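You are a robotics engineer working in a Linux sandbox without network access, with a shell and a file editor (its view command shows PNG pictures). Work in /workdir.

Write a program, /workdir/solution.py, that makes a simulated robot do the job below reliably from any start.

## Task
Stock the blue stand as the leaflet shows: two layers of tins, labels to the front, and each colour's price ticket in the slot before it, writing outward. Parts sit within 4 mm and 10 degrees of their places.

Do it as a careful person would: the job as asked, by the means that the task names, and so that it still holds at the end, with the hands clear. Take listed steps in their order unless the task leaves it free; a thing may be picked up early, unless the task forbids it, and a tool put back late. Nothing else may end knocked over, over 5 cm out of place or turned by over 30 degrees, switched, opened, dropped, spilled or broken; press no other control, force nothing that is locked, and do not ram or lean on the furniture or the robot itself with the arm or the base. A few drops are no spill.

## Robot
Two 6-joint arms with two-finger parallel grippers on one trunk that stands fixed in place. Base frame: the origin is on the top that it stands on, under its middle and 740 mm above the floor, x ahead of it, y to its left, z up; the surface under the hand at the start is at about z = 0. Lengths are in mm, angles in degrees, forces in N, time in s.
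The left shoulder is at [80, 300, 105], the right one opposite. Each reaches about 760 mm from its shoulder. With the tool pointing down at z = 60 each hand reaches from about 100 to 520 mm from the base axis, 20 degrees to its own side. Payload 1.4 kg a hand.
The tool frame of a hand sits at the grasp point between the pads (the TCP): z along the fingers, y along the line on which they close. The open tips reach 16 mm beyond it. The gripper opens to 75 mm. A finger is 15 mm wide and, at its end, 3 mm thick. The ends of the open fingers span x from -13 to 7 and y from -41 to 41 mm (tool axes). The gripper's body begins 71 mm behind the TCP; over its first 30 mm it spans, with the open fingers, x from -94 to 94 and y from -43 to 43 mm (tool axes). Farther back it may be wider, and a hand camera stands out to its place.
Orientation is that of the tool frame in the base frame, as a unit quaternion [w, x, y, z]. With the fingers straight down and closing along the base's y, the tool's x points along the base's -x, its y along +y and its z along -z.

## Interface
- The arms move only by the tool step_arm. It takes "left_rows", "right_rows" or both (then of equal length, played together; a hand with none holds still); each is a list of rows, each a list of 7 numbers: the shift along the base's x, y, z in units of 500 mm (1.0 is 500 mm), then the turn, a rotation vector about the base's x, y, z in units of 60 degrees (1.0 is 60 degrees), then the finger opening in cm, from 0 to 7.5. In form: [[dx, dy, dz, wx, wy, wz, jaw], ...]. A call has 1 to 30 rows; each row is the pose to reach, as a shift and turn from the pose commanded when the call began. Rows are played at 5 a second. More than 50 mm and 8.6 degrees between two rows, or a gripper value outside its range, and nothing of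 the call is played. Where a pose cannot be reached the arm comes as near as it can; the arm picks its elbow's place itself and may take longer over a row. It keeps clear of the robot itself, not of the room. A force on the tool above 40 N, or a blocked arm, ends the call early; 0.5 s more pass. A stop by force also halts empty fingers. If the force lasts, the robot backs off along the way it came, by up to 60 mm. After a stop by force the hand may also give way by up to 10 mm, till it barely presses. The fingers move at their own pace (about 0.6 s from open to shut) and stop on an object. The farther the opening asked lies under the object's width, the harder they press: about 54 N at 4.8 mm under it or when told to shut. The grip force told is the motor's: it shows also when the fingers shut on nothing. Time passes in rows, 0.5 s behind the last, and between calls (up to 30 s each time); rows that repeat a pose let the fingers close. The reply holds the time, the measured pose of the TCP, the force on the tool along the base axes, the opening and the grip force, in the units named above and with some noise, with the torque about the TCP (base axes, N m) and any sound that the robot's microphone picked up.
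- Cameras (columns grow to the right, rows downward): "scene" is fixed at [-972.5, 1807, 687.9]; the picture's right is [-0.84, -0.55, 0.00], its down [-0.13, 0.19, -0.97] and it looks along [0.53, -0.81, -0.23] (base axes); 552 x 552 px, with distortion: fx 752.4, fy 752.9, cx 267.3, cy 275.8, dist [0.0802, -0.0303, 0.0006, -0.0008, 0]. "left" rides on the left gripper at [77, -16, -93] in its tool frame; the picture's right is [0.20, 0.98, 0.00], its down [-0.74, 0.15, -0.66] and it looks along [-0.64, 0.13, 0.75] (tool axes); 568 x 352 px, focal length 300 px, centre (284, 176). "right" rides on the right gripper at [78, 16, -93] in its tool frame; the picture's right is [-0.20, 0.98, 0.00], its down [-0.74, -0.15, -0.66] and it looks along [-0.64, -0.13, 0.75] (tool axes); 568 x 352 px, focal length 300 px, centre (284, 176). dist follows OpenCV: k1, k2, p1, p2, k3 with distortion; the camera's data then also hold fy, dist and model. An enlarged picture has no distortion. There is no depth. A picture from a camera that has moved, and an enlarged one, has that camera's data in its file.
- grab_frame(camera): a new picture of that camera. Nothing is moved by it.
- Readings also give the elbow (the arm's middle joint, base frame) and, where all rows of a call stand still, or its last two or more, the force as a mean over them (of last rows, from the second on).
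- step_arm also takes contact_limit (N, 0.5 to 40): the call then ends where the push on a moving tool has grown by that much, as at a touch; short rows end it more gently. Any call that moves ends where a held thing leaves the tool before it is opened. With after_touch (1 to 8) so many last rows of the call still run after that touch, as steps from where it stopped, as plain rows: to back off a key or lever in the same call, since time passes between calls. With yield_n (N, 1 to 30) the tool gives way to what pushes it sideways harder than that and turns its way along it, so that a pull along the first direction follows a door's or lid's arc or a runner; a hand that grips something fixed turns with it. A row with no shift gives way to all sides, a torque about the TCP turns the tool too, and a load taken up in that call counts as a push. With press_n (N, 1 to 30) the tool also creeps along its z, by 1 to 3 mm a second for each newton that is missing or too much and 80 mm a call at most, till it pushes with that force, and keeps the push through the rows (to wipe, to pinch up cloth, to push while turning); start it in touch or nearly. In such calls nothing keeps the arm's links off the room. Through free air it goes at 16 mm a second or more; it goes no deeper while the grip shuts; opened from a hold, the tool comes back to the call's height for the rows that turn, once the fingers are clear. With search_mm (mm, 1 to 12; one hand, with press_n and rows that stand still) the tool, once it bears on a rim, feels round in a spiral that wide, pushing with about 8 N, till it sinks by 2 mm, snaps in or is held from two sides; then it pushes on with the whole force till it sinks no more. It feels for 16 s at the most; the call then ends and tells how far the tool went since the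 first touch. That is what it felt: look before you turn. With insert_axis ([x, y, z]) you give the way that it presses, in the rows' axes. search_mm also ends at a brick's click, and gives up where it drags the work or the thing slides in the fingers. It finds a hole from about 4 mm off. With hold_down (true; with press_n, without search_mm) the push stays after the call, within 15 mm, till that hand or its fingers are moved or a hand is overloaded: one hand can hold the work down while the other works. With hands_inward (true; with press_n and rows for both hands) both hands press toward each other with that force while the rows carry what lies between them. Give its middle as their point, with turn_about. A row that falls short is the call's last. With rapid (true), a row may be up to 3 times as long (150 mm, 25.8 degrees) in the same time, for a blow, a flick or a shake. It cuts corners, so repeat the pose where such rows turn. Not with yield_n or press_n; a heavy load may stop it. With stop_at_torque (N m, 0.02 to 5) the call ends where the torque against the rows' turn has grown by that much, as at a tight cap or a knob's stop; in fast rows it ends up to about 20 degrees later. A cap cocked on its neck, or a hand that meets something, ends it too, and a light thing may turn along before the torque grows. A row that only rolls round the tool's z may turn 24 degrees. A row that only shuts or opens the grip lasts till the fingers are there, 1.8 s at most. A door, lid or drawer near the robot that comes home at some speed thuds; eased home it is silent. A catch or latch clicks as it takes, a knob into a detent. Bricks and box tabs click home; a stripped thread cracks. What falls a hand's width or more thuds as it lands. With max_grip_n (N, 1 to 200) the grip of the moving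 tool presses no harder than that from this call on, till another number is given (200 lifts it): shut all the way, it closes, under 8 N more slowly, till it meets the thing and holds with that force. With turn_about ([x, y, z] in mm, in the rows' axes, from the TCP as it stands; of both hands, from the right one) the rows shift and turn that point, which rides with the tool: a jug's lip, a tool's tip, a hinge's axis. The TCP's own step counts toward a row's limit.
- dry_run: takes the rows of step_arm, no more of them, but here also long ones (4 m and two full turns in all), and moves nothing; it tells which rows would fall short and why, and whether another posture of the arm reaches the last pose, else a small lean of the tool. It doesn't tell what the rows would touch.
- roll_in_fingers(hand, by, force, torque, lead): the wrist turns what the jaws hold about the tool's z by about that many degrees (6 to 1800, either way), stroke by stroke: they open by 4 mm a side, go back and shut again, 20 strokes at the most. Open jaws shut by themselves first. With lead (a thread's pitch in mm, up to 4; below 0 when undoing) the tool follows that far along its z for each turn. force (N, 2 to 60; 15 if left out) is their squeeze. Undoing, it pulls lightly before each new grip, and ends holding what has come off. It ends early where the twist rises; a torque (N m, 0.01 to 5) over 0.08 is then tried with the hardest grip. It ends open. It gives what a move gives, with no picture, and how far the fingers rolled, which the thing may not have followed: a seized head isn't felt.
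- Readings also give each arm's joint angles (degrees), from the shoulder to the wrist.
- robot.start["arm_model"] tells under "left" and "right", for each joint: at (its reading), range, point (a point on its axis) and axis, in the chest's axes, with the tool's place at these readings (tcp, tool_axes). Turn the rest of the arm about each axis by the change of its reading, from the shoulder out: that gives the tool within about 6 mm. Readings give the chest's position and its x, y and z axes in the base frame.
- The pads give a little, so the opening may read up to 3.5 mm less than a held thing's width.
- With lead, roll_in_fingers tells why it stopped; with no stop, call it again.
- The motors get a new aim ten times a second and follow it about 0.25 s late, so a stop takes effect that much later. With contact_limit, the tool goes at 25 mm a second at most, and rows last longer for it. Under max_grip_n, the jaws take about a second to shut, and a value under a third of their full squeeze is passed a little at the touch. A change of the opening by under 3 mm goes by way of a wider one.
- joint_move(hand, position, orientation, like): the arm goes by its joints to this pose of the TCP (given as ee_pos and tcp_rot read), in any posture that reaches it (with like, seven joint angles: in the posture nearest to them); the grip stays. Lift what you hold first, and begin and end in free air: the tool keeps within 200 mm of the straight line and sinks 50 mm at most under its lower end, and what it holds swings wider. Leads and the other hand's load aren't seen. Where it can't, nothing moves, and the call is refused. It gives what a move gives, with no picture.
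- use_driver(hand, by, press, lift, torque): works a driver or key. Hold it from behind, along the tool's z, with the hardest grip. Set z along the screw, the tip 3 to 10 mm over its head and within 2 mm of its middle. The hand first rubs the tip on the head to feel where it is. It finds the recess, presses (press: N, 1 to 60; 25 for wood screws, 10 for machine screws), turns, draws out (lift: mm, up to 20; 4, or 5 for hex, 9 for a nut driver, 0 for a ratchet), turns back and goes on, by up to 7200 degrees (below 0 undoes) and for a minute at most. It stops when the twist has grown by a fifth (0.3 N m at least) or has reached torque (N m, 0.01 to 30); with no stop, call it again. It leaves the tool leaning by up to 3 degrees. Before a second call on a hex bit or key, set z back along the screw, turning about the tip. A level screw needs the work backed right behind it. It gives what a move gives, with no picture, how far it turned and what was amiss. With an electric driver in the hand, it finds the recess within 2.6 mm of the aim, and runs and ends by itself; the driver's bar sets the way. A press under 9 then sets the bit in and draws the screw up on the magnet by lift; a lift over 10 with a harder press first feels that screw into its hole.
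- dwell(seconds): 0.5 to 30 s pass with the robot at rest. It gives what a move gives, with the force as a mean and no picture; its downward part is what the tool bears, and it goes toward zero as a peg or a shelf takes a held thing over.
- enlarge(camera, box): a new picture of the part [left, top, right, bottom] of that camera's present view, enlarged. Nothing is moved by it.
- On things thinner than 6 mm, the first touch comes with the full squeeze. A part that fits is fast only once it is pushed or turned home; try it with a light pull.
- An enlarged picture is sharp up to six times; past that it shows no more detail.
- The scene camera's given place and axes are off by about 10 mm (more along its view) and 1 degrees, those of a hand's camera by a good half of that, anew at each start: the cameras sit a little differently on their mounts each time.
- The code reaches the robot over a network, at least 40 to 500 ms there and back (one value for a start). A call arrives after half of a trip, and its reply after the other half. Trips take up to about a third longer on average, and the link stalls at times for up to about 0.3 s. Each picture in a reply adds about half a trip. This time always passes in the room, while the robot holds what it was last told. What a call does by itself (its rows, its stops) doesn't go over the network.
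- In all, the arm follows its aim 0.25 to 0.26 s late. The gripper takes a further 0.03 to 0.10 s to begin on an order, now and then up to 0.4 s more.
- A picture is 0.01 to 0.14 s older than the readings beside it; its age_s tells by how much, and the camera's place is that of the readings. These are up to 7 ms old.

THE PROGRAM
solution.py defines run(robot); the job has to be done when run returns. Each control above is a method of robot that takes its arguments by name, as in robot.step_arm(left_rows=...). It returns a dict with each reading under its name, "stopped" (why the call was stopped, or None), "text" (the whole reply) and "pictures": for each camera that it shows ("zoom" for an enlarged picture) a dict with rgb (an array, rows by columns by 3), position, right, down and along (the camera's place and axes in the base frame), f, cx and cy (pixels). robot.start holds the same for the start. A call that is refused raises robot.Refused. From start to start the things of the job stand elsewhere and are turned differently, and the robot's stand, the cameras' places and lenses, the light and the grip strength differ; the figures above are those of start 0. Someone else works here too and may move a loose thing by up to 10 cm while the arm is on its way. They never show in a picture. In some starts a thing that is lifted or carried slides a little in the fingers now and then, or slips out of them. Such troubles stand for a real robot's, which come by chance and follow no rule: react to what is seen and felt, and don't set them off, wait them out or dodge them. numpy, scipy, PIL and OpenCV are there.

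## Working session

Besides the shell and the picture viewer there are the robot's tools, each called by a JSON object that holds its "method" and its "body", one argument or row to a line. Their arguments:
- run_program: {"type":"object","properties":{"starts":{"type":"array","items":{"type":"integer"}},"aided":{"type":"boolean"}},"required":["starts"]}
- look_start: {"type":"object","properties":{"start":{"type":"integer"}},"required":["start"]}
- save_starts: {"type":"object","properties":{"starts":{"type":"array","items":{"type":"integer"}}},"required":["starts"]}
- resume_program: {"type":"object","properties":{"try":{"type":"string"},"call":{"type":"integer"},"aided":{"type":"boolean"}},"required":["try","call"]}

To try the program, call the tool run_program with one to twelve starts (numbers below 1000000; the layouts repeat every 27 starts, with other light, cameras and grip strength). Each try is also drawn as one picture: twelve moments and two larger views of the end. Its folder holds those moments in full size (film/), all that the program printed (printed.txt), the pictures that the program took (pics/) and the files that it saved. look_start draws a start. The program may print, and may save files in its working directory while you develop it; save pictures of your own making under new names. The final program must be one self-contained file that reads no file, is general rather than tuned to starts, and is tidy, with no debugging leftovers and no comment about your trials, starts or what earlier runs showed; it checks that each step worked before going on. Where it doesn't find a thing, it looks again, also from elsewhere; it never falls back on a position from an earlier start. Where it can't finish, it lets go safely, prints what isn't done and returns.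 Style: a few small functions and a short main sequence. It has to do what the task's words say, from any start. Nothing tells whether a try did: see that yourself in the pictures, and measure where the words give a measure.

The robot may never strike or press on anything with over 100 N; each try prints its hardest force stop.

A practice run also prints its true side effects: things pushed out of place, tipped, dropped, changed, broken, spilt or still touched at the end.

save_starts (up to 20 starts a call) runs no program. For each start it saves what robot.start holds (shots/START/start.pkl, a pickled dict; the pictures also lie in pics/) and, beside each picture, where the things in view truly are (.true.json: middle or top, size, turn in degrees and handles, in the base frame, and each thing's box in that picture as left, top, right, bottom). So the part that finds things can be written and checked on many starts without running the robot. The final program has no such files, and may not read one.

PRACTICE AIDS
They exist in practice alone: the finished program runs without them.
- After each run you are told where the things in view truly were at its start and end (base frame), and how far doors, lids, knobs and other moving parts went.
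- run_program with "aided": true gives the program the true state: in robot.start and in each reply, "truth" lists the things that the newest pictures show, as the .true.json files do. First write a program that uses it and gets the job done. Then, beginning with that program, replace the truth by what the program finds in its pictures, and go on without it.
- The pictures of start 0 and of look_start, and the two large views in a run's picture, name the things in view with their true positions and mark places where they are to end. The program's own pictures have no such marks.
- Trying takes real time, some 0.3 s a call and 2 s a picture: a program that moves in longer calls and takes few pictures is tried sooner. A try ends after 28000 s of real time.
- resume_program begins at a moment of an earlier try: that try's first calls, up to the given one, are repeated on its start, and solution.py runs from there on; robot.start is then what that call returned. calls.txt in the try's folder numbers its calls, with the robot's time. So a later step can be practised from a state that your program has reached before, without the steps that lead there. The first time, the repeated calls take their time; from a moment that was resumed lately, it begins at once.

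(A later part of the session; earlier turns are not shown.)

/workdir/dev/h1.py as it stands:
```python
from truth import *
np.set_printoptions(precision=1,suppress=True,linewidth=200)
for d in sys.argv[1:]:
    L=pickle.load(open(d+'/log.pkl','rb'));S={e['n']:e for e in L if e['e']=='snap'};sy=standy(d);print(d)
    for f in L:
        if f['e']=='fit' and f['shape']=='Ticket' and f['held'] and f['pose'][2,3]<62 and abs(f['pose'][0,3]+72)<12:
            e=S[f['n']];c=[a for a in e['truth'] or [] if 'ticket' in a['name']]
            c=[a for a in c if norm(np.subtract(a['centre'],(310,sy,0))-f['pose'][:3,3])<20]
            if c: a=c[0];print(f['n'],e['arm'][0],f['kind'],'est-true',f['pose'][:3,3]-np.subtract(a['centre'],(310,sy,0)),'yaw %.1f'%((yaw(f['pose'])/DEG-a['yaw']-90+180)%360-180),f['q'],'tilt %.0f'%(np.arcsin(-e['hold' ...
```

{"method": "run_program", "body": {
  "starts": [272,286,293,276,271,274,292,280,288,279,295,284],
  "aided": true
}}

```text
start 272: the program ran to its end; ended at 1438 s after 671 calls; force stops 0; side effects: none; picture: runs/024_start272/film.png
truly, at the start (base frame, mm): sardine tin middle [213.0, -512.0, 48.0], turned -129.0 degrees; sardine tin middle [240.0, 303.0, 48.0], turned -70.0 degrees; sardine tin middle [355.0, -607.0, 48.0], turned -116.0 degrees; sardine tin middle [380.0, 211.0, 48.0], turned -33.0 degrees; price ticket middle [168.0, -204.0, 29.0], turned -99.0 degrees; chili sardine tin middle [221.0, -429.0, 48.0], turned -122.0 degrees; chili sardine tin middle [285.0, -559.0, 48.0], turned -25.0 degrees; chili sardine tin middle [228.0, 138.0, 48.0], turned -47.0 degrees; price ticket middle [201.0, -8.0, 29.0], turned -99.0 degrees; corned beef tin middle [377.0, 127.0, 48.0], turned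 -153.0 degrees; corned beef tin middle [207.0, -594.0, 48.0], turned -115.0 degrees; corned beef tin middle [303.0, 174.0, 48.0], turned -102.0 degrees; corned beef tin middle [388.0, 293.0, 48.0], turned -88.0 degrees; price ticket middle [152.0, -303.0, 29.0], turned -99.0 degrees; meat loaf tin middle [368.0, -439.0, 48.0], turned -61.0 degrees; meat loaf tin middle [312.0, 257.0, 48.0], turned -109.0 degrees
truly, at the end (base frame, mm): sardine tin middle [310.0, 45.0, 62.0], turned -91.0 degrees; sardine tin middle [310.0, -11.0, 149.0], turned -90.0 degrees; sardine tin middle [310.0, -12.0, 62.0], turned -89.0 degrees; sardine tin middle [311.0, 44.0, 149.0], turned -91.0 degrees; price ticket middle [236.0, 17.0, 31.0], turned -90.0 degrees; chili sardine tin middle [310.0, -67.0, 62.0], turned -90.0 degrees; chili sardine tin middle [310.0, -123.0, 149.0], turned -90.0 degrees; chili sardine tin middle [310.0, -123.0, 62.0], turned -90.0 degrees; chili sardine tin middle [311.0, -67.0, 149.0], turned -90.0 degrees; price ticket middle [237.0, -94.0, 31.0], turned -90.0 degrees; corned beef tin middle [311.0, -178.0, 149.0], turned -90.0 degrees; corned beef tin middle [309.0, -178.0, 62.0], turned -90.0 degrees; corned beef tin middle [310.0, -235.0, 149.0], turned -90.0 degrees; corned beef tin middle [309.0, -233.0, 62.0], turned -90.0 degrees; price ticket middle [237.0, -205.0, 31.0], turned -90.0 degrees; meat loaf tin middle [309.0, -289.0, 149.0], turned -90.0 degrees

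start 286: the program ran to its end; ended at 1344 s after 696 calls; force stops 0; side effects: none; picture: runs/024_start286/film.png
truly, at the start (base frame, mm): sardine tin middle [265.0, -521.0, 48.0], turned -119.0 degrees; sardine tin middle [218.0, 293.0, 48.0], turned -57.0 degrees; sardine tin middle [421.0, -590.0, 48.0], turned -106.0 degrees; sardine tin middle [374.0, 234.0, 48.0], turned -21.0 degrees; price ticket middle [165.0, -211.0, 29.0], turned -95.0 degrees; chili sardine tin middle [337.0, -472.0, 48.0], turned -107.0 degrees; chili sardine tin middle [259.0, -439.0, 48.0], turned -112.0 degrees; chili sardine tin middle [344.0, -556.0, 48.0], turned -15.0 degrees; price ticket middle [181.0, -12.0, 29.0], turned -95.0 degrees; corned beef tin middle [390.0, 152.0, 48.0], turned -140.0 degrees; corned beef tin middle [273.0, -603.0, 48.0], turned -105.0 degrees; corned beef tin middle [308.0, 181.0, 48.0], turned -89.0 degrees; corned beef tin middle [365.0, 315.0, 48.0], turned -75.0 degrees; price ticket middle [156.0, -310.0, 29.0], turned -95.0 degrees; meat loaf tin middle [406.0, -423.0, 48.0], turned -51.0 degrees; meat loaf tin middle [298.0, 263.0, 48.0], turned -96.0 degrees
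truly, at the end (base frame, mm): sardine tin middle [309.0, 45.0, 62.0], turned -89.0 degrees; sardine tin middle [310.0, -10.0, 149.0], turned -89.0 degrees; sardine tin middle [310.0, -11.0, 62.0], turned -89.0 degrees; sardine tin middle [310.0, 44.0, 149.0], turned -90.0 degrees; price ticket middle [237.0, 17.0, 31.0], turned -90.0 degrees; chili sardine tin middle [308.0, -66.0, 62.0], turned -90.0 degrees; chili sardine tin middle [310.0, -121.0, 149.0], turned -90.0 degrees; chili sardine tin middle [308.0, -123.0, 62.0], turned -90.0 degrees; chili sardine tin middle [310.0, -66.0, 149.0], turned -89.0 degrees; price ticket middle [236.0, -95.0, 31.0], turned -90.0 degrees; corned beef tin middle [310.0, -177.0, 149.0], turned -90.0 degrees; corned beef tin middle [308.0, -179.0, 62.0], turned -90.0 degrees; corned beef tin middle [311.0, -232.0, 149.0], turned -90.0 degrees; price ticket middle [236.0, -205.0, 31.0], turned -90.0 degrees; meat loaf tin middle [310.0, -289.0, 149.0], turned -89.0 degrees; meat loaf tin middle [311.0, -344.0, 149.0], turned -90.0 degrees
leave: the tin does not get down

start 293: the program ran to its end; ended at 1413 s after 702 calls; force stops 0; side effects: none; picture: runs/024_start293/film.png
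truly, at the start (base frame, mm): sardine tin middle [167.0, -471.0, 48.0], turned -122.0 degrees; sardine tin middle [307.0, 360.0, 48.0], turned -65.0 degrees; sardine tin middle [320.0, -547.0, 48.0], turned -109.0 degrees; sardine tin middle [453.0, 279.0, 48.0], turned -29.0 degrees; price ticket middle [149.0, -161.0, 29.0], turned -94.0 degrees; chili sardine tin middle [241.0, -425.0, 48.0], turned -110.0 degrees; chili sardine tin middle [164.0, -388.0, 48.0], turned -115.0 degrees; chili sardine tin middle [244.0, -509.0, 48.0], turned -18.0 degrees; chili sardine tin middle [308.0, 194.0, 48.0], turned -43.0 degrees; corned beef tin middle [456.0, 195.0, 48.0], turned -148.0 degrees; corned beef tin middle [380.0, 236.0, 48.0], turned -97.0 degrees; corned beef tin middle [455.0, 361.0, 48.0], turned -84.0 degrees; price ticket middle [143.0, -260.0, 29.0], turned -94.0 degrees; meat loaf tin middle [312.0, -379.0, 48.0], turned -54.0 degrees; meat loaf tin middle [382.0, 319.0, 48.0], turned -104.0 degrees; meat loaf tin middle [307.0, 279.0, 48.0], turned -74.0 degrees
truly, at the end (base frame, mm): sardine tin middle [308.0, 96.0, 62.0], turned -92.0 degrees; sardine tin middle [310.0, 36.0, 149.0], turned -93.0 degrees; sardine tin middle [311.0, 38.0, 62.0], turned -89.0 degrees; sardine tin middle [309.0, 94.0, 149.0], turned -90.0 degrees; price ticket middle [237.0, 66.0, 31.0], turned -90.0 degrees; chili sardine tin middle [309.0, -18.0, 62.0], turned -89.0 degrees; chili sardine tin middle [310.0, -72.0, 149.0], turned -90.0 degrees; chili sardine tin middle [310.0, -73.0, 62.0], turned -90.0 degrees; chili sardine tin middle [311.0, -17.0, 149.0], turned -89.0 degrees; price ticket middle [237.0, -45.0, 31.0], turned -90.0 degrees; corned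 beef tin middle [310.0, -184.0, 149.0], turned -90.0 degrees; corned beef tin middle [310.0, -129.0, 149.0], turned -90.0 degrees; corned beef tin middle [312.0, -128.0, 62.0], turned -90.0 degrees; corned beef tin middle [309.0, -183.0, 62.0], turned -90.0 degrees; price ticket middle [237.0, -157.0, 31.0], turned -90.0 degrees; meat loaf tin middle [311.0, -239.0, 149.0], turned -91.0 degrees
take: something is in the way

start 276: the program ran to its end; ended at 1311 s after 653 calls; force stops 0; side effects: none; picture: runs/024_start276/film.png
truly, at the start (base frame, mm): sardine tin middle [190.0, -523.0, 48.0], turned -124.0 degrees; sardine tin middle [186.0, 314.0, 48.0], turned -63.0 degrees; sardine tin middle [340.0, -603.0, 48.0], turned -110.0 degrees; sardine tin middle [334.0, 238.0, 48.0], turned -27.0 degrees; price ticket middle [151.0, -230.0, 29.0], turned -91.0 degrees; chili sardine tin middle [265.0, -479.0, 48.0], turned -111.0 degrees; chili sardine tin middle [189.0, -439.0, 48.0], turned -116.0 degrees; chili sardine tin middle [266.0, -563.0, 48.0], turned -19.0 degrees; chili sardine tin middle [192.0, 149.0, 48.0], turned -41.0 degrees; corned beef tin middle [341.0, 154.0, 48.0], turned -146.0 degrees; corned beef tin middle [191.0, -605.0, 48.0], turned -109.0 degrees; corned beef tin middle [263.0, 192.0, 48.0], turned -95.0 degrees; corned beef tin middle [334.0, 320.0, 48.0], turned -82.0 degrees; price ticket middle [150.0, -329.0, 29.0], turned -91.0 degrees; meat loaf tin middle [337.0, -435.0, 48.0], turned -56.0 degrees; meat loaf tin middle [262.0, 276.0, 48.0], turned -102.0 degrees
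truly, at the end (base frame, mm): sardine tin middle [310.0, 42.0, 62.0], turned -91.0 degrees; sardine tin middle [310.0, -12.0, 149.0], turned -89.0 degrees; sardine tin middle [308.0, -11.0, 62.0], turned -89.0 degrees; sardine tin middle [310.0, 44.0, 149.0], turned -91.0 degrees; price ticket middle [236.0, 16.0, 31.0], turned -90.0 degrees; chili sardine tin middle [311.0, -68.0, 62.0], turned -90.0 degrees; chili sardine tin middle [309.0, -123.0, 149.0], turned -90.0 degrees; chili sardine tin middle [310.0, -123.0, 62.0], turned -89.0 degrees; chili sardine tin middle [310.0, -67.0, 149.0], turned -90.0 degrees; price ticket middle [236.0, -95.0, 31.0], turned -90.0 degrees; corned beef tin middle [310.0, -178.0, 149.0], turned -89.0 degrees; corned beef tin middle [310.0, -178.0, 62.0], turned -89.0 degrees; corned beef tin middle [310.0, -235.0, 149.0], turned -90.0 degrees; corned beef tin middle [311.0, -232.0, 62.0], turned -90.0 degrees; price ticket middle [236.0, -204.0, 31.0], turned -90.0 degrees; meat loaf tin middle [310.0, -290.0, 149.0], turned -89.0 degrees

start 271: the program ran to its end; ended at 1531 s after 804 calls; force stops 0; side effects: none; picture: runs/024_start271/film.png
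truly, at the start (base frame, mm): sardine tin middle [259.0, -427.0, 48.0], turned -123.0 degrees; sardine tin middle [246.0, 419.0, 48.0], turned -67.0 degrees; sardine tin middle [410.0, -506.0, 48.0], turned -110.0 degrees; sardine tin middle [389.0, 333.0, 48.0], turned -31.0 degrees; price ticket middle [154.0, -149.0, 29.0], turned -96.0 degrees; chili sardine tin middle [333.0, -383.0, 48.0], turned -111.0 degrees; chili sardine tin middle [257.0, -344.0, 48.0], turned -116.0 degrees; chili sardine tin middle [335.0, -466.0, 48.0], turned -19.0 degrees; chili sardine tin middle [241.0, 254.0, 48.0], turned -45.0 degrees; corned beef tin middle [390.0, 249.0, 48.0], turned -150.0 degrees; corned beef tin middle [261.0, -509.0, 48.0], turned -108.0 degrees; corned beef tin middle [315.0, 293.0, 48.0], turned -99.0 degrees; corned beef tin middle [395.0, 415.0, 48.0], turned -86.0 degrees; price ticket middle [143.0, -248.0, 29.0], turned -96.0 degrees; meat loaf tin middle [405.0, -338.0, 48.0], turned -55.0 degrees; meat loaf tin middle [320.0, 376.0, 48.0], turned -106.0 degrees
truly, at the end (base frame, mm): sardine tin middle [309.0, 144.0, 62.0], turned -90.0 degrees; sardine tin middle [312.0, 89.0, 149.0], turned -89.0 degrees; sardine tin middle [310.0, 88.0, 62.0], turned -89.0 degrees; sardine tin middle [310.0, 146.0, 149.0], turned -91.0 degrees; price ticket middle [237.0, 117.0, 31.0], turned -90.0 degrees; chili sardine tin middle [309.0, -22.0, 62.0], turned -89.0 degrees; chili sardine tin middle [310.0, 34.0, 149.0], turned -90.0 degrees; chili sardine tin middle [310.0, 34.0, 62.0], turned -90.0 degrees; chili sardine tin middle [309.0, -23.0, 149.0], turned -90.0 degrees; price ticket middle [237.0, 6.0, 31.0], turned -90.0 degrees; corned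 beef tin middle [311.0, -132.0, 149.0], turned -90.0 degrees; corned beef tin middle [310.0, -77.0, 149.0], turned -90.0 degrees; corned beef tin middle [310.0, -78.0, 62.0], turned -90.0 degrees; corned beef tin middle [310.0, -132.0, 62.0], turned -90.0 degrees; price ticket middle [238.0, -105.0, 31.0], turned -90.0 degrees; meat loaf tin middle [310.0, -189.0, 149.0], turned -90.0 degrees
leave: the ticket does not go into its slot
leave: the ticket does not go into its slot
leave: the ticket does not go into its slot
leave: the ticket does not go into its slot
leave: the ticket does not go into its slot

start 274: the program ran to its end; ended at 1370 s after 598 calls; force stops 0; side effects: none; picture: runs/024_start274/film.png
truly, at the start (base frame, mm): sardine tin middle [323.0, -421.0, 48.0], turned -126.0 degrees; sardine tin middle [249.0, 390.0, 48.0], turned -65.0 degrees; sardine tin middle [470.0, -507.0, 48.0], turned -112.0 degrees; sardine tin middle [395.0, 309.0, 48.0], turned -29.0 degrees; price ticket middle [161.0, -147.0, 29.0], turned -99.0 degrees; chili sardine tin middle [399.0, -380.0, 48.0], turned -113.0 degrees; chili sardine tin middle [325.0, -338.0, 48.0], turned -118.0 degrees; chili sardine tin middle [397.0, -464.0, 48.0], turned -21.0 degrees; chili sardine tin middle [249.0, 225.0, 48.0], turned -43.0 degrees; price ticket middle [191.0, 50.0, 29.0], turned -99.0 degrees; corned beef tin middle [398.0, 225.0, 48.0], turned -149.0 degrees; corned beef tin middle [322.0, -503.0, 48.0], turned -111.0 degrees; corned beef tin middle [322.0, 266.0, 48.0], turned -97.0 degrees; corned beef tin middle [397.0, 391.0, 48.0], turned -84.0 degrees; price ticket middle [146.0, -245.0, 29.0], turned -99.0 degrees; meat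 loaf tin middle [473.0, -339.0, 48.0], turned -57.0 degrees
truly, at the end (base frame, mm): sardine tin middle [309.0, 144.0, 62.0], turned -90.0 degrees; sardine tin middle [310.0, 145.0, 149.0], turned -90.0 degrees; sardine tin middle [310.0, 89.0, 62.0], turned -89.0 degrees; sardine tin middle [310.0, 90.0, 149.0], turned -89.0 degrees; price ticket middle [237.0, 118.0, 31.0], turned -90.0 degrees; chili sardine tin middle [311.0, -23.0, 62.0], turned -90.0 degrees; chili sardine tin middle [311.0, -24.0, 149.0], turned -90.0 degrees; chili sardine tin middle [308.0, 35.0, 62.0], turned -90.0 degrees; chili sardine tin middle [310.0, 34.0, 149.0], turned -90.0 degrees; price ticket middle [237.0, 5.0, 31.0], turned -90.0 degrees; corned beef tin middle [310.0, -133.0, 149.0], turned -90.0 degrees; corned beef tin middle [311.0, -77.0, 149.0], turned -89.0 degrees; corned beef tin middle [309.0, -79.0, 62.0], turned -90.0 degrees; corned beef tin middle [310.0, -134.0, 62.0], turned -90.0 degrees; price ticket middle [237.0, -106.0, 31.0], turned -90.0 degrees; meat loaf tin middle [310.0, -189.0, 149.0], turned -90.0 degrees

start 292: the program ran to its end; ended at 1411 s after 690 calls; force stops 0; side effects: none; picture: runs/024_start292/film.png
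truly, at the start (base frame, mm): sardine tin middle [315.0, 397.0, 48.0], turned -68.0 degrees; sardine tin middle [327.0, -501.0, 48.0], turned -110.0 degrees; sardine tin middle [458.0, 310.0, 48.0], turned -31.0 degrees; price ticket middle [207.0, -128.0, 29.0], turned -90.0 degrees; chili sardine tin middle [252.0, -377.0, 48.0], turned -112.0 degrees; chili sardine tin middle [176.0, -337.0, 48.0], turned -116.0 degrees; chili sardine tin middle [309.0, 232.0, 48.0], turned -45.0 degrees; price ticket middle [208.0, 71.0, 29.0], turned -90.0 degrees; corned beef tin middle [458.0, 226.0, 48.0], turned -151.0 degrees; corned beef tin middle [178.0, -502.0, 48.0], turned -109.0 degrees; corned beef tin middle [383.0, 270.0, 48.0], turned -99.0 degrees; corned beef tin middle [463.0, 392.0, 48.0], turned -86.0 degrees; price ticket middle [207.0, -228.0, 29.0], turned -90.0 degrees; meat loaf tin middle [324.0, -333.0, 48.0], turned -56.0 degrees; meat loaf tin middle [388.0, 353.0, 48.0], turned -107.0 degrees; meat loaf tin middle [312.0, 316.0, 48.0], turned -76.0 degrees
truly, at the end (base frame, mm): sardine tin middle [311.0, 144.0, 62.0], turned -90.0 degrees; sardine tin middle [310.0, 146.0, 149.0], turned -91.0 degrees; sardine tin middle [309.0, 88.0, 62.0], turned -89.0 degrees; sardine tin middle [310.0, 90.0, 149.0], turned -89.0 degrees; price ticket middle [236.0, 116.0, 31.0], turned -90.0 degrees; chili sardine tin middle [310.0, -23.0, 62.0], turned -89.0 degrees; chili sardine tin middle [311.0, -24.0, 149.0], turned -91.0 degrees; chili sardine tin middle [311.0, 33.0, 62.0], turned -90.0 degrees; chili sardine tin middle [310.0, 34.0, 149.0], turned -89.0 degrees; price ticket middle [237.0, 7.0, 31.0], turned -90.0 degrees; corned beef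 tin middle [310.0, -135.0, 149.0], turned -90.0 degrees; corned beef tin middle [309.0, -78.0, 62.0], turned -89.0 degrees; corned beef tin middle [311.0, -134.0, 62.0], turned -90.0 degrees; price ticket middle [237.0, -104.0, 31.0], turned -90.0 degrees; meat loaf tin middle [310.0, -245.0, 149.0], turned -90.0 degrees; meat loaf tin middle [311.0, -245.0, 62.0], turned -90.0 degrees

start 280: the program ran to its end; ended at 1337 s after 604 calls; force stops 0; side effects: none; picture: runs/024_start280/film.png
truly, at the start (base frame, mm): sardine tin middle [180.0, -411.0, 48.0], turned -129.0 degrees; sardine tin middle [232.0, 397.0, 48.0], turned -64.0 degrees; sardine tin middle [322.0, -506.0, 48.0], turned -116.0 degrees; sardine tin middle [380.0, 320.0, 48.0], turned -27.0 degrees; price ticket middle [155.0, -112.0, 29.0], turned -94.0 degrees; chili sardine tin middle [259.0, -375.0, 48.0], turned -117.0 degrees; chili sardine tin middle [188.0, -329.0, 48.0], turned -122.0 degrees; chili sardine tin middle [252.0, -458.0, 48.0], turned -25.0 degrees; chili sardine tin middle [237.0, 232.0, 48.0], turned -41.0 degrees; price ticket middle [170.0, 86.0, 29.0], turned -94.0 degrees; corned beef tin middle [386.0, 236.0, 48.0], turned -147.0 degrees; corned beef tin middle [174.0, -493.0, 48.0], turned -115.0 degrees; corned beef tin middle [308.0, 275.0, 48.0], turned -96.0 degrees; corned beef tin middle [381.0, 402.0, 48.0], turned -82.0 degrees; price ticket middle [147.0, -211.0, 29.0], turned -94.0 degrees; meat loaf tin middle [335.0, -338.0, 48.0], turned -61.0 degrees
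truly, at the end (base frame, mm): sardine tin middle [310.0, 145.0, 62.0], turned -90.0 degrees; sardine tin middle [310.0, 145.0, 149.0], turned -90.0 degrees; sardine tin middle [311.0, 89.0, 62.0], turned -89.0 degrees; sardine tin middle [309.0, 89.0, 149.0], turned -89.0 degrees; price ticket middle [237.0, 118.0, 31.0], turned -90.0 degrees; chili sardine tin middle [311.0, -21.0, 62.0], turned -90.0 degrees; chili sardine tin middle [310.0, -24.0, 149.0], turned -89.0 degrees; chili sardine tin middle [310.0, 33.0, 62.0], turned -90.0 degrees; chili sardine tin middle [310.0, 35.0, 149.0], turned -90.0 degrees; price ticket middle [237.0, 5.0, 31.0], turned -90.0 degrees; corned beef tin middle [310.0, -134.0, 149.0], turned -90.0 degrees; corned beef tin middle [311.0, -78.0, 149.0], turned -90.0 degrees; meat loaf tin middle [310.0, -245.0, 149.0], turned -90.0 degrees; meat loaf tin middle [310.0, -244.0, 62.0], turned -90.0 degrees; meat loaf tin middle [311.0, -188.0, 62.0], turned -90.0 degrees; meat loaf tin middle [310.0, -189.0, 149.0], turned -90.0 degrees

start 288: the program ran to its end; ended at 1242 s after 626 calls; force stops 0; side effects: none; picture: runs/024_start288/film.png
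truly, at the start (base frame, mm): sardine tin middle [213.0, -471.0, 48.0], turned -125.0 degrees; sardine tin middle [344.0, 360.0, 48.0], turned -76.0 degrees; sardine tin middle [362.0, -554.0, 48.0], turned -111.0 degrees; sardine tin middle [473.0, 254.0, 48.0], turned -39.0 degrees; price ticket middle [169.0, -150.0, 29.0], turned -94.0 degrees; chili sardine tin middle [289.0, -429.0, 48.0], turned -112.0 degrees; chili sardine tin middle [214.0, -388.0, 48.0], turned -117.0 degrees; chili sardine tin middle [288.0, -513.0, 48.0], turned -20.0 degrees; chili sardine tin middle [316.0, 197.0, 48.0], turned -53.0 degrees; price ticket middle [182.0, 49.0, 29.0], turned -94.0 degrees; corned beef tin middle [462.0, 171.0, 48.0], turned -159.0 degrees; corned beef tin middle [213.0, -553.0, 48.0], turned -110.0 degrees; corned beef tin middle [394.0, 225.0, 48.0], turned -107.0 degrees; corned beef tin middle [490.0, 335.0, 48.0], turned -94.0 degrees; price ticket middle [162.0, -249.0, 29.0], turned -94.0 degrees; meat loaf tin middle [362.0, -386.0, 48.0], turned -57.0 degrees
truly, at the end (base frame, mm): sardine tin middle [310.0, 94.0, 62.0], turned -91.0 degrees; sardine tin middle [310.0, 39.0, 149.0], turned -90.0 degrees; sardine tin middle [310.0, 39.0, 62.0], turned -89.0 degrees; sardine tin middle [309.0, 94.0, 149.0], turned -91.0 degrees; price ticket middle [236.0, 67.0, 31.0], turned -90.0 degrees; chili sardine tin middle [310.0, -17.0, 62.0], turned -89.0 degrees; chili sardine tin middle [311.0, -73.0, 149.0], turned -90.0 degrees; chili sardine tin middle [310.0, -72.0, 62.0], turned -90.0 degrees; chili sardine tin middle [310.0, -17.0, 149.0], turned -90.0 degrees; price ticket middle [236.0, -46.0, 31.0], turned -90.0 degrees; corned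 beef tin middle [311.0, -185.0, 149.0], turned -90.0 degrees; corned beef tin middle [311.0, -128.0, 149.0], turned -90.0 degrees; corned beef tin middle [309.0, -127.0, 62.0], turned -90.0 degrees; corned beef tin middle [309.0, -185.0, 62.0], turned -90.0 degrees; price ticket middle [237.0, -156.0, 31.0], turned -90.0 degrees; meat loaf tin middle [310.0, -295.0, 149.0], turned -90.0 degrees

start 279: the program ran to its end; ended at 1183 s after 622 calls; force stops 0; side effects: none; picture: runs/024_start279/film.png
truly, at the start (base frame, mm): sardine tin middle [265.0, -522.0, 48.0], turned -121.0 degrees; sardine tin middle [297.0, 314.0, 48.0], turned -78.0 degrees; sardine tin middle [419.0, -594.0, 48.0], turned -107.0 degrees; sardine tin middle [422.0, 203.0, 48.0], turned -41.0 degrees; price ticket middle [150.0, -236.0, 29.0], turned -90.0 degrees; chili sardine tin middle [338.0, -475.0, 48.0], turned -109.0 degrees; chili sardine tin middle [260.0, -439.0, 48.0], turned -113.0 degrees; chili sardine tin middle [343.0, -558.0, 48.0], turned -17.0 degrees; price ticket middle [149.0, -37.0, 29.0], turned -90.0 degrees; corned beef tin middle [408.0, 121.0, 48.0], turned -161.0 degrees; corned beef tin middle [271.0, -604.0, 48.0], turned -106.0 degrees; corned beef tin middle [342.0, 177.0, 48.0], turned -109.0 degrees; corned beef tin middle [442.0, 283.0, 48.0], turned -96.0 degrees; meat loaf tin middle [407.0, -427.0, 48.0], turned -53.0 degrees; meat loaf tin middle [361.0, 258.0, 48.0], turned -117.0 degrees; meat loaf tin middle [279.0, 234.0, 48.0], turned -86.0 degrees
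truly, at the end (base frame, mm): sardine tin middle [310.0, 45.0, 62.0], turned -91.0 degrees; sardine tin middle [311.0, -12.0, 149.0], turned -90.0 degrees; sardine tin middle [311.0, -11.0, 62.0], turned -89.0 degrees; sardine tin middle [310.0, 46.0, 149.0], turned -90.0 degrees; price ticket middle [237.0, 16.0, 31.0], turned -90.0 degrees; chili sardine tin middle [309.0, -66.0, 62.0], turned -91.0 degrees; chili sardine tin middle [310.0, -122.0, 149.0], turned -90.0 degrees; chili sardine tin middle [308.0, -122.0, 62.0], turned -89.0 degrees; chili sardine tin middle [310.0, -66.0, 149.0], turned -89.0 degrees; price ticket middle [237.0, -93.0, 31.0], turned -90.0 degrees; corned beef tin middle [311.0, -233.0, 149.0], turned -90.0 degrees; corned beef tin middle [310.0, -178.0, 149.0], turned -90.0 degrees; corned beef tin middle [310.0, -178.0, 62.0], turned -89.0 degrees; corned beef tin middle [310.0, -233.0, 62.0], turned -90.0 degrees; price ticket middle [237.0, -204.0, 31.0], turned -90.0 degrees; meat loaf tin middle [310.0, -344.0, 62.0], turned -90.0 degrees

start 295: the program ran to its end; ended at 1342 s after 632 calls; force stops 0; side effects: none; picture: runs/024_start295/film.png
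truly, at the start (base frame, mm): sardine tin middle [244.0, -319.0, 48.0], turned -124.0 degrees; sardine tin middle [200.0, 494.0, 48.0], turned -58.0 degrees; sardine tin middle [393.0, -401.0, 48.0], turned -111.0 degrees; sardine tin middle [355.0, 431.0, 48.0], turned -22.0 degrees; price ticket middle [128.0, -2.0, 29.0], turned -104.0 degrees; chili sardine tin middle [320.0, -276.0, 48.0], turned -112.0 degrees; chili sardine tin middle [245.0, -236.0, 48.0], turned -117.0 degrees; chili sardine tin middle [319.0, -360.0, 48.0], turned -20.0 degrees; chili sardine tin middle [221.0, 330.0, 48.0], turned -36.0 degrees; price ticket middle [176.0, 191.0, 29.0], turned -104.0 degrees; corned beef tin middle [368.0, 348.0, 48.0], turned -142.0 degrees; corned beef tin middle [245.0, -401.0, 48.0], turned -110.0 degrees; corned beef tin middle [287.0, 380.0, 48.0], turned -90.0 degrees; corned beef tin middle [348.0, 513.0, 48.0], turned -77.0 degrees; price ticket middle [104.0, -99.0, 29.0], turned -104.0 degrees; meat loaf tin middle [392.0, -233.0, 48.0], turned -56.0 degrees
truly, at the end (base frame, mm): sardine tin middle [310.0, 189.0, 62.0], turned -89.0 degrees; sardine tin middle [310.0, 245.0, 149.0], turned -91.0 degrees; sardine tin middle [310.0, 244.0, 62.0], turned -89.0 degrees; sardine tin middle [310.0, 190.0, 149.0], turned -89.0 degrees; price ticket middle [237.0, 216.0, 31.0], turned -90.0 degrees; chili sardine tin middle [310.0, 78.0, 62.0], turned -90.0 degrees; chili sardine tin middle [309.0, 133.0, 149.0], turned -90.0 degrees; chili sardine tin middle [310.0, 134.0, 62.0], turned -90.0 degrees; chili sardine tin middle [311.0, 78.0, 149.0], turned -90.0 degrees; price ticket middle [237.0, 105.0, 31.0], turned -90.0 degrees; corned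 beef tin middle [310.0, 22.0, 149.0], turned -90.0 degrees; corned beef tin middle [310.0, 22.0, 62.0], turned -90.0 degrees; corned beef tin middle [311.0, -34.0, 149.0], turned -89.0 degrees; corned beef tin middle [309.0, -34.0, 62.0], turned -90.0 degrees; price ticket middle [237.0, -7.0, 31.0], turned -90.0 degrees; meat loaf tin middle [309.0, -88.0, 149.0], turned -90.0 degrees
take: it slipped out of the fingers
take: it slipped out of the fingers

start 284: the program ran to its end; ended at 1176 s after 578 calls; force stops 0; side effects: none; picture: runs/024_start284/film.png
truly, at the start (base frame, mm): sardine tin middle [186.0, -405.0, 48.0], turned -132.0 degrees; sardine tin middle [343.0, 399.0, 48.0], turned -68.0 degrees; sardine tin middle [324.0, -505.0, 48.0], turned -118.0 degrees; sardine tin middle [486.0, 312.0, 48.0], turned -31.0 degrees; price ticket middle [175.0, -107.0, 29.0], turned -93.0 degrees; chili sardine tin middle [266.0, -372.0, 48.0], turned -119.0 degrees; chili sardine tin middle [197.0, -322.0, 48.0], turned -124.0 degrees; chili sardine tin middle [255.0, -455.0, 48.0], turned -27.0 degrees; chili sardine tin middle [337.0, 233.0, 48.0], turned -45.0 degrees; price ticket middle [186.0, 92.0, 29.0], turned -93.0 degrees; corned beef tin middle [486.0, 228.0, 48.0], turned -151.0 degrees; corned beef tin middle [411.0, 272.0, 48.0], turned -99.0 degrees; corned beef tin middle [491.0, 394.0, 48.0], turned -86.0 degrees; price ticket middle [170.0, -207.0, 29.0], turned -93.0 degrees; meat loaf tin middle [343.0, -338.0, 48.0], turned -63.0 degrees; meat loaf tin middle [416.0, 355.0, 48.0], turned -107.0 degrees
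truly, at the end (base frame, mm): sardine tin middle [310.0, 143.0, 62.0], turned -90.0 degrees; sardine tin middle [311.0, 145.0, 149.0], turned -91.0 degrees; sardine tin middle [310.0, 89.0, 62.0], turned -89.0 degrees; sardine tin middle [310.0, 88.0, 149.0], turned -89.0 degrees; price ticket middle [236.0, 115.0, 31.0], turned -90.0 degrees; chili sardine tin middle [310.0, -22.0, 62.0], turned -90.0 degrees; chili sardine tin middle [311.0, 33.0, 149.0], turned -90.0 degrees; chili sardine tin middle [309.0, 33.0, 62.0], turned -90.0 degrees; chili sardine tin middle [310.0, -23.0, 149.0], turned -89.0 degrees; price ticket middle [236.0, 4.0, 31.0], turned -90.0 degrees; corned beef tin middle [310.0, -78.0, 149.0], turned -90.0 degrees; corned beef tin middle [309.0, -76.0, 62.0], turned -89.0 degrees; corned beef tin middle [311.0, -134.0, 149.0], turned -89.0 degrees; corned beef tin middle [310.0, -133.0, 62.0], turned -90.0 degrees; meat loaf tin middle [309.0, -188.0, 149.0], turned -90.0 degrees; meat loaf tin middle [311.0, -189.0, 62.0], turned -89.0 degrees
```

```bash
cd /workdir; export OMP_NUM_THREADS=1 PYTHONPATH=$PYTHONPATH:dev; for s in 286 293; do echo == $s; grep -B9 -A9 'PRINT' runs/024_start$s/say.txt | cut -c1-150; done; echo == 271; grep -A200 'take . Ticket' runs/024_start271/say.txt | cut -c1-130 | head -100; timeout 300 python3 dev/h1.py runs/024_start* | cut -c1-110
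```

```text
== 286
1057 541       miss [ 0.5 -0.6  0.6] F [2.4, -1.9, 4.1]
1061 544    left at (79.2 300.6 48.0 y19.4 t0.3) (158, 0.71) relay 
1076 551    hold [-0.6  0.8  0.1 -0.4 -0.2  0.3] (224, 0.91) touch [0.2 0.1 0. ]
1076 551 take l Tin green (79.2 300.6 48.0 y19.4 t0.3) tilt 20 True gap 52.6
1081 553    hold [-0.   0.1  0.1  0.  -0.  -0. ] (221, 0.9) touch [-0.  -0.2  0.3]
1083 555    hold [ 0.  -0.1 -0.1  0.   0.   0. ] (209, 0.91) touch [-0.8 -0.5  0.1]
1086 557       miss [ 0.7 -1.5 -0.3] F [0.5, -2.0, 3.2]
1089 559       miss [-0.9  1.   0.1] F [5.3, -5.1, 4.6]
1091 561       miss [0.5 0.8 5.8] F [1.3, -2.6, 4.8]
1091 561 PRINT leave: the tin does not get down
1094 564    hold [-0.1  0.  -6.2 -0.5  0.1  1.4] (230, 0.93) touch [-0.1  0.1 -0.3]
1096 566    hold [ 0.  -0.1 -0.1  0.  -0.   0. ] (204, 0.91) touch [-0.4 -0.2  0.1]
1100 568       miss [-0.8  0.3 -0.2] F [1.4, -1.6, 2.5]
1104 571    left at (0.1 139.1 148.3 y-0.6 t0.2) (108, 0.8) OK 
1121 578    hold [-0.1  0.1  0.4  0.3 -0.6 -0.3] (200, 0.84) touch [-0.3 -0.   0.2]
1121 578 take r Tin red (-51.0 -287.7 51.3 y-22.2 t0.4) tilt 20 True gap 52.9
1127 580    hold [ 0.1  0.1 -0.1  0.  -0.1 -0.1] (189, 0.8) touch [0.1 0.  0.2]
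1129 582    hold [-0.1 -0.   0.   0.   0.1  0.1] (184, 0.83) touch [-0.2  0.  -0.3]
1133 584       miss [-0.4  0.1 -0.5] F [1.8, 1.5, 0.9]
== 293
1058 518       miss [ 0.3 -0.6  0.2] F [5.6, -6.3, 5.5]
1061 521    left at (-0.4 137.8 148.7 y-0.5 t0.2) (148, 0.82) OK 
1080 530    hold [ 0.4 -0.2 -0.5  0.7 -0.5  0.1] (158, 0.71) touch [ 0.  -0.1 -0. ]
1080 530 take r Tin red (-146.3 -287.7 48.0 y-24.4 t0.3) tilt 10 True gap 52.6
1088 533    hold [-0.2 -0.4  0.2 -0.3  0.  -0.3] (194, 0.87) touch [0.2 0.1 0.6]
1090 535    hold [-0.  0. -0.  0.  0. -0.] (189, 0.84) touch [-0.5  0.2  0.4]
1093 537       miss [-0.5  0.6 -0.1] F [-0.7, -1.1, -1.3]
1096 540    left at (0.1 27.7 148.8 y0.9 t0.4) (124, 0.78) OK 
1108 544 take l Tin red (-2.5 294.2 49.0 y46.9 t0.4) tilt 28 False gap 75.0
1108 544 PRINT take: something is in the way
1110 545    forget red tin at y 293, z 46 30
1110 545 search Ticket 0 views [[4, 3, 4, 4], [1, 1, 1, 1]] []
1117 548 search Tin 1 views [[4, 4, 4, 4], [1, 1, 1, 1]] []
1131 556    hold [-0.6  0.9 -0.1 -0.4 -0.2  0.3] (212, 0.86) touch [0. 0. 0.]
1131 556 take l Tin red (-1.2 294.6 44.9 y46.7 t0.1) tilt 20 True gap 52.7
1136 558    hold [ 0.1  0.   0.   0.  -0.1  0.2] (219, 0.89) touch [0.  0.1 0.4]
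1138 560    hold [-0.1 -0.1  0.  -0.1  0.1 -0.3] (138, 0.62) touch [-0.5 -0.2  0.4]
1141 562       miss [ 1.4 -0.7  0.3] F [5.0, -6.1, 5.7]
1144 564       miss [ 0. -1. -0.] F [3.2, -3.0, 1.3]
== 271
1115 562 take l Ticket yellow (-167.5 -197.1 28.4 y-5.2 t0.5) tilt 35 True gap 2.0
1118 564    hold [ 0.2 -0.  -0.1 -0.3 -0.  -0. ] (39, 0.93) touch [-0.9 -0.2  0. ]
1121 567    hold [-0.  -0.3  0.  -0.  -0.3  0.2] (43, 1.0) touch [ 0.  -0.1 -0.1]
1125 569       miss [ 0.5 -1.3 -8.2] F [0.8, -0.8, 0.1]
1128 571       miss [ 0.1 -0.5 -8.3] F [-0.1, -0.3, 0.9]
1130 572       miss [-0.  -1.6  2.6] F [0.0, -0.4, 4.7]
1133 574       miss [-0.2 -0.9 -8.5] F [0.4, 0.3, 0.6]
1135 575       miss [ 0.7 -1.2  2.6] F [0.4, -0.5, 4.1]
1139 577       miss [-0.5 -0.7 -6.7] F [-0.6, -1.5, 0.1]
1142 579       miss [ 0.5 -1.3 -5.5] F [0.3, 0.7, 1.2]
1145 581       miss [-0.1  0.  -8.5] F [0.3, -0.1, 0.1]
1147 582       miss [ 0.9 -1.1  2.6] F [0.0, 0.1, 4.1]
1151 584       miss [ 0.1  0.3 -7.5] F [0.4, 0.2, 1.3]
1154 586       miss [-0.6 -2.3 -7.9] F [-0.5, 0.0, 1.6]
1154 586 PRINT leave: the ticket does not go into its slot
1157 589    hold [ 0.2  0.4 -0.8 -0.9  0.   0.1] (45, 1.0) touch [-0.1  0.   0.3]
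1160 591    hold [-0.2  0.2 -0.   0.4 -0.  -0.1] (44, 1.0) touch [-0.4 -0.2 -0. ]
1163 593       miss [  0.6  -0.4 -11.4] F [1.2, -2.6, 1.6]
1165 594       miss [ 0.3 -1.9  4.8] F [0.4, 1.1, 4.7]
1168 596       miss [-1.  -0.4 -9.3] F [1.0, -1.3, 3.1]
1170 597       miss [ 0.9 -0.6  5.3] F [0.0, 0.3, 5.2]
1173 599       miss [ 0.5  0.6 -4.5] F [-0.4, 0.1, 3.9]
1176 601       miss [ 0.4  1.  -4.6] F [0.3, -0.2, 2.5]
1180 603       miss [-0.2 -3.4 -0.2] F [-0.6, 0.4, 4.4]
1183 605       miss [ 1.   0.2 -7.8] F [-0.2, -0.9, 1.3]
1186 607       miss [ 0.2  2.1 -3.9] F [0.7, -1.0, 3.8]
1190 609       miss [-0.9 -2.8 -8.8] F [-0.1, 0.4, 1.1]
1191 610       miss [-0.3 -2.1  4.9] F [0.6, 1.2, 3.8]
1191 610 PRINT leave: the ticket does not go into its slot
1195 613    hold [ 0.1 -0.1 -0.  -0.4  0.1  0. ] (44, 0.98) touch [ 0.6  0.2 -0.1]
1198 615    hold [-0.1  0.1 -0.   0.4 -0.2 -0. ] (44, 1.0) touch [-0.6 -0.4  0.1]
1201 617       miss [-0.6 -0.6 -8.2] F [-0.1, -0.1, 1.9]
1204 619       miss [  0.1  -1.5 -10.1] F [0.1, -0.8, 1.5]
1206 620       miss [ 0.5 -2.2  5. ] F [1.0, -0.4, 3.8]
1209 622       miss [ 0.1 -0.2 -4.6] F [0.7, -1.1, 4.3]
1212 624       miss [-0.1 -0.2 -4.5] F [0.6, 0.0, 2.6]
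1216 626       miss [ 0.4 -1.8 -8.6] F [0.3, 0.1, 0.9]
1217 627       miss [-0.6 -2.7  4.7] F [0.1, 0.4, 4.6]
1221 629       miss [-0.6 -1.1 -7.4] F [0.3, 0.5, 1.1]
1224 631       miss [ 0.5  1.4 -3.6] F [1.1, -1.9, 3.8]
1228 633       miss [-1.  -2.2 -4.3] F [-0.3, -0.5, 4.4]
1228 633 PRINT leave: the ticket does not go into its slot
1232 636    hold [ 0.   0.4 -0.8 -0.6 -0.2  0.1] (46, 1.0) touch [1.4 0.  0.2]
1235 638    hold [ 0.1  0.6 -1.6 -2.  -0.5 -0.1] (33, 0.97) touch [-0.2  0.1 -0.1]
1238 640       miss [ 0.4 -1.6 -8.4] F [0.8, -1.9, 0.9]
1240 641       miss [-0.8 -2.7  6.9] F [1.4, -1.5, 4.2]
1243 643       miss [-1.3 -1.8 -8.2] F [3.4, -8.7, 2.6]
1247 645       miss [-1.4  0.5 -9.2] F [-1.3, 6.0, -2.2]
1248 646       miss [-0.1 -1.2  6.8] F [-0.4, -2.2, 2.6]
1252 648       miss [ 0.3  1.8 -9.3] F [0.3, -0.9, -0.1]
1254 649       miss [-1.5 -1.1  7.4] F [3.2, -9.1, 5.5]
1257 651       miss [-2.3 -3.6 -8.7] F [0.6, -0.9, 1.1]
1259 652       miss [-0.1 -4.   6.4] F [0.5, -2.0, 1.9]
1262 654       miss [-0.2  0.7 -9.3] F [1.0, -2.7, 1.0]
1264 655       miss [-1.  -0.7  7. ] F [1.2, -2.4, 3.7]
1267 657       miss [-2.5  0.5 -8.8] F [2.4, -7.8, 2.6]
1269 658       miss [-1.6 -0.7  6.9] F [-2.1, 8.9, -0.1]
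1272 660       miss [-0.  -3.4 -8.1] F [0.5, -1.7, -0.4]
1272 660 PRINT leave: the ticket does not go into its slot
1279 663    hold [-0.  -1.3  1.5  0.5  0.3  0. ] (47, 1.0) touch [0. 0. 0.]
1282 665    hold [ 0.1  0.3 -0.7 -0.7 -0.5 -0.1] (37, 1.0) touch [ 0.4  0.4 -0.9]
1285 667       miss [ -0.2  -0.7 -10.1] F [-0.2, 2.1, 0.1]
1287 668       miss [-2.  -1.7  6.5] F [0.5, 2.1, 4.0]
1290 670       miss [-1.7 -0.6 -9.7] F [1.0, -1.6, 0.4]
1292 671       miss [-1.1 -2.2  6.7] F [1.1, -3.4, 6.2]
1295 673       miss [-1.4 -1.2 -9.1] F [3.8, -8.7, 3.3]
1297 674       miss [ 0.7 -1.3  7.1] F [0.7, -2.4, 3.8]
1300 676       miss [ 0.9  1.2 -6.6] F [-0.7, -1.6, 0.9]
1304 678       miss [ 0.7 -2.4 -7.2] F [0.1, 1.1, 1.5]
1307 680       miss [ 1.1  1.2 -8.7] F [1.0, -3.6, -0.3]
1309 681       miss [-0.8  0.1  7. ] F [0.8, -2.6, 4.0]
1312 683       miss [-1.   2.8 -8.7] F [0.8, -2.2, 0.8]
1313 684       miss [1.2 0.4 7.1] F [-2.0, 8.5, -0.2]
1317 686       miss [ 0.3 -5.2 -9.3] F [1.1, -2.4, 2.2]
1319 687       miss [-0.3 -5.2  6.6] F [1.8, -5.3, 4.1]
1319 687 PRINT leave: the ticket does not go into its slot
1341 702 DOUBT ALL []
1341 702    forget green ticket at y -97, z 28 30
1341 702    forget red ticket at y 98, z 28 30
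1341 702    forget yellow ticket at y -198, z 25 30
1341 702    forget orange ticket at y 0, z 28 30
1351 708 search Ticket 2 views [[4, 4, 4, 4], [1, 1, 1, 1]] []
1351 708 search Tin 0 views [[4, 4, 4, 4], [1, 1, 1, 1]] []
1364 712 take r Ticket yellow (-126.5 -187.7 29.1 y-5.7 t0.5) tilt 15 False gap 14.9
1375 718    hold [ 0.4 -5.8 -5.2  1.8 -0.  -0.3] (65, 0.97) touch [0.1 0.2 0. ]
1375 718 take r Ticket yellow (-120.4 -190.7 28.9 y-6.9 t3.3) tilt 30 True gap 1.8
1378 720    hold [-0.  -0.2 -0.3 -0.6 -0.   0. ] (66, 0.99) touch [ 0.5 -0.2  0. ]
1380 722    hold [-0.1 -0.1 -0.1  0.2  0.   0.1] (64, 0.96) touch [-0.5  0.2 -0.2]
1384 724       miss [  0.1   0.7 -10.4] F [0.4, 0.7, 1.2]
1386 725       miss [ 0.4  1.4 -0.1] F [0.5, 0.4, 4.4]
1389 728    left at (-71.6 -56.7 30.7 y-0.3 t1.1) (95, 1.0) OK 
1400 735    hold [ 0.2  1.3  0.5  0.9 -0.  -0.3] (59, 0.95) touch [-0.2  0.3  0.6]
1400 735 take r Ticket green (-156.5 -96.5 28.5 y-5.4 t0.5) tilt 5 True gap 2.1
1403 737    hold [ 0.1 -0.2  0.1 -0.8 -0.1  0. ] (55, 0.89) touch [ 0.1 -0.   0.2]
1406 739    hold [-0.  -0.2 -0.3  1.6  0.1  0.2] (55, 0.89) touch [-1.5  0.7  0.1]
1409 741       miss [ -0.8   0.8 -14.3] F [1.4, 4.6, 0.7]
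1411 742       miss [0.3 0.2 0.9] F [0.4, 1.3, 2.7]
1414 745    left at (-73.6 165.9 30.7 y-0.0 t4.9) (79, 0.96) OK 
1426 754    hold [ 0.3  0.4  0.1  0.8 -0.1 -0.1] (60, 0.98) touch [-0.5  0.1  0.4]
1426 754 take r Ticket orange (-145.7 1.6 28.7 y-5.5 t0.4) tilt 10 True gap 2.0
runs/024_start271
567 l 2 est-true [-0.4  0.7  1.3] yaw -0.4 (43, 1.0) tilt 35 hold [ 0.5 28.7 22. ] roll -0.0 sight 
591 l 2 est-true [-0.5  0.7  2.1] yaw 0.1 (44, 1.0) tilt 34 hold [ 0.7 28.2 23.3] roll -0.1 sight 
615 l 2 est-true [-0.1  0.4  2.3] yaw 0.1 (44, 1.0) tilt 34 hold [ 0.6 28.1 23.3] roll -0.1 sight 
722 r 2 est-true [ 0.5  0.  -0.4] yaw 0.3 (64, 0.96) tilt 29 hold [-0.3  2.  28.5] roll -0.0 sight 
739 r 0 est-true [ 0.4 -0.5  0.7] yaw -0.7 (55, 0.89) tilt 5 hold [-0.3 -2.4 24.5] roll 2.0 sight 
777 r 1 est-true [ 0.1 -0.2 -0.1] yaw 0.2 (64, 1.0) tilt 10 hold [-0.2 -0.7 25.6] roll 1.8 sight 
runs/024_start272
561 r 2 est-true [-0.4 -2.4  0.2] yaw 0.3 (64, 1.0) tilt -21 hold [ 0.4 26.7 23.9] roll 0.5 sight 
579 r 2 est-true [-0.3 -0.2  0.7] yaw -0.7 (85, 1.0) tilt 15 hold [ 0.6 -2.6 24.9] roll 0.6 sight 
601 l 0 est-true [ 0.7 -1.1 -1.1] yaw 0.4 (105, 0.99) tilt 25 hold [-0.1  4.5 23.3] roll -0.2 sight 
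646 r 1 est-true [-1.1 -0.1  0.8] yaw 0.8 (92, 1.0) tilt 15 hold [ 0.6 -2.5 23.3] roll -0.1 NOSIGHT 
runs/024_start274
520 l 2 est-true [-0.2  0.1  0.2] yaw 0.5 (102, 0.98) tilt 43 hold [ 0.8 31.9 21.3] roll 0.3 sight 
536 l 0 est-true [ 0.  -0.3 -0.3] yaw -0.0 (106, 0.98) tilt 14 hold [ 1.1  4.6 22.7] roll 0.1 sight 
572 l 1 est-true [-0.4  0.1  0.5] yaw 0.1 (107, 1.0) tilt 5 hold [ 1.   0.9 24.9] roll -0.4 sight 
runs/024_start276
581 r 2 est-true [-0.4 -0.6 -0.6] yaw 0.1 (126, 1.0) tilt 5 hold [ -0.  -21.7  24.8] roll 0.5 sight 
598 r 0 est-true [ 0.3 -0.2  0.6] yaw 0.1 (99, 0.99) tilt 5 hold [ 0.2 -2.8 25.6] roll 1.0 sight 
633 l 1 est-true [ 1.3  0.8 -0.1] yaw -0.1 (67, 1.0) tilt 15 hold [ 0.3  3.9 23.4] roll -0.5 NOSIGHT 
runs/024_start279
547 r 2 est-true [ 0.1  0.2 -1.2] yaw -0.0 (94, 1.0) tilt 5 hold [ -0.1 -19.8  25.5] roll 0.4 sight 
564 r 0 est-true [-0.2  0.6  0.2] yaw 0.3 (88, 1.0) tilt -0 hold [ 0.2 -1.9 24. ] roll 0.7 sight 
597 r 1 est-true [ 0.2 -0.1 -0.5] yaw 0.3 (96, 1.0) tilt 14 hold [ 0.4 -4.5 23.3] roll 0.3 sight 
runs/024_start280
522 l 2 est-true [ 0.4 -0.4 -0.5] yaw -0.2 (104, 1.0) tilt 24 hold [ 0.2  6.8 24.1] roll -0.5 sight 
541 r 0 est-true [-0.1 -0.5 -0.4] yaw -0.1 (72, 0.97) tilt 9 hold [-0.7 -2.7 25.1] roll -0.3 sight 
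558 r 1 est-true [-0.2  0.3  0.7] yaw -0.4 (74, 0.99) tilt 14 hold [-0.2 -3.8 24.1] roll 1.0 sight 
runs/024_start284
506 l 2 est-true [ 0.7 -0.9 -0.9] yaw 1.2 (47, 1.0) tilt 14 hold [ 0.2 26.8 23.8] roll -0.6 sight 
524 l 0 est-true [ 0.3 -0.7 -0. ] yaw -0.4 (88, 0.99) tilt 14 hold [ 0.4  4.1 24.2] roll 0.1 sight 
540 l 1 est-true [-0.1  0.3  0.4] yaw -0.1 (95, 1.0) tilt 15 hold [ 0.3  2.4 24.5] roll -0.4 sight 
runs/024_start286
620 r 2 est-true [-0.2  0.5 -1. ] yaw 1.1 (77, 1.0) tilt 10 hold [  0.4 -25.3  25.1] roll -0.1 sight 
637 r 0 est-true [ 0.6 -0.2 -0.7] yaw 0.3 (96, 1.0) tilt 5 hold [ 0.3 -3.7 25.1] roll -0.2 sight 
671 l 1 est-true [-0.  -0.2 -0.6] yaw -0.3 (98, 1.0) tilt 15 hold [ 0.6  3.5 25.9] roll -0.1 sight 
runs/024_start288
557 r 2 est-true [-0.1  0.8 -0.8] yaw 0.3 (102, 1.0) tilt 10 hold [ 0.4 -3.  25.3] roll 0.4 sight 
573 r 0 est-true [-0.7 -0.9  0.9] yaw 0.3 (101, 0.95) tilt 14 hold [ 0.6 -2.7 24.3] roll -0.3 sight 
607 r 1 est-true [-0.3  0.8  0.2] yaw -0.1 (100, 0.95) tilt 14 hold [ 0.4 -4.4 25.4] roll -0.1 sight 
runs/024_start292
613 r 2 est-true [-0.2  0.7 -1.1] yaw -0.9 (66, 0.97) tilt 15 hold [-0.2 -2.5 24.3] roll 0.7 sight 
632 l 0 est-true [-0.  -0.7 -0.4] yaw -0.2 (74, 1.0) tilt 10 hold [ 0.4  2.1 24.6] roll -0.3 sight 
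650 r 1 est-true [-0.5  0.4 -0.3] yaw -0.8 (63, 1.0) tilt 10 hold [ 0.1 -3.3 23.4] roll 0.8 sight 
runs/024_start293
619 l 2 est-true [0.1 0.3 0.1] yaw 0.0 (74, 1.0) tilt 30 hold [ 0.5 28.3 23.4] roll 0.2 sight 
636 l 0 est-true [-0.5 -0.6 -0.6] yaw -0.5 (102, 0.98) tilt 15 hold [ 0.6  5.  25. ] roll -0.6 sight 
676 r 1 est-true [ 0.1 -0.2  0. ] yaw 0.0 (94, 1.0) tilt 10 hold [-0.1 -3.2 24.2] roll 0.2 sight 
runs/024_start295
558 l 1 est-true [-0.2 -0.5 -0.7] yaw -0.1 (102, 1.0) tilt 10 hold [ 0.4  3.1 24.8] roll 0.2 sight 
575 l 2 est-true [-0.4 -0.5  0.1] yaw -0.3 (104, 1.0) tilt 11 hold [ 0.5  2.7 24.4] roll 0.2 sight 
613 l 0 est-true [-0.3 -0.3  0.5] yaw 0.2 (104, 1.0) tilt 15 hold [ 0.5  4.3 23.3] roll -0.2 sight 
```

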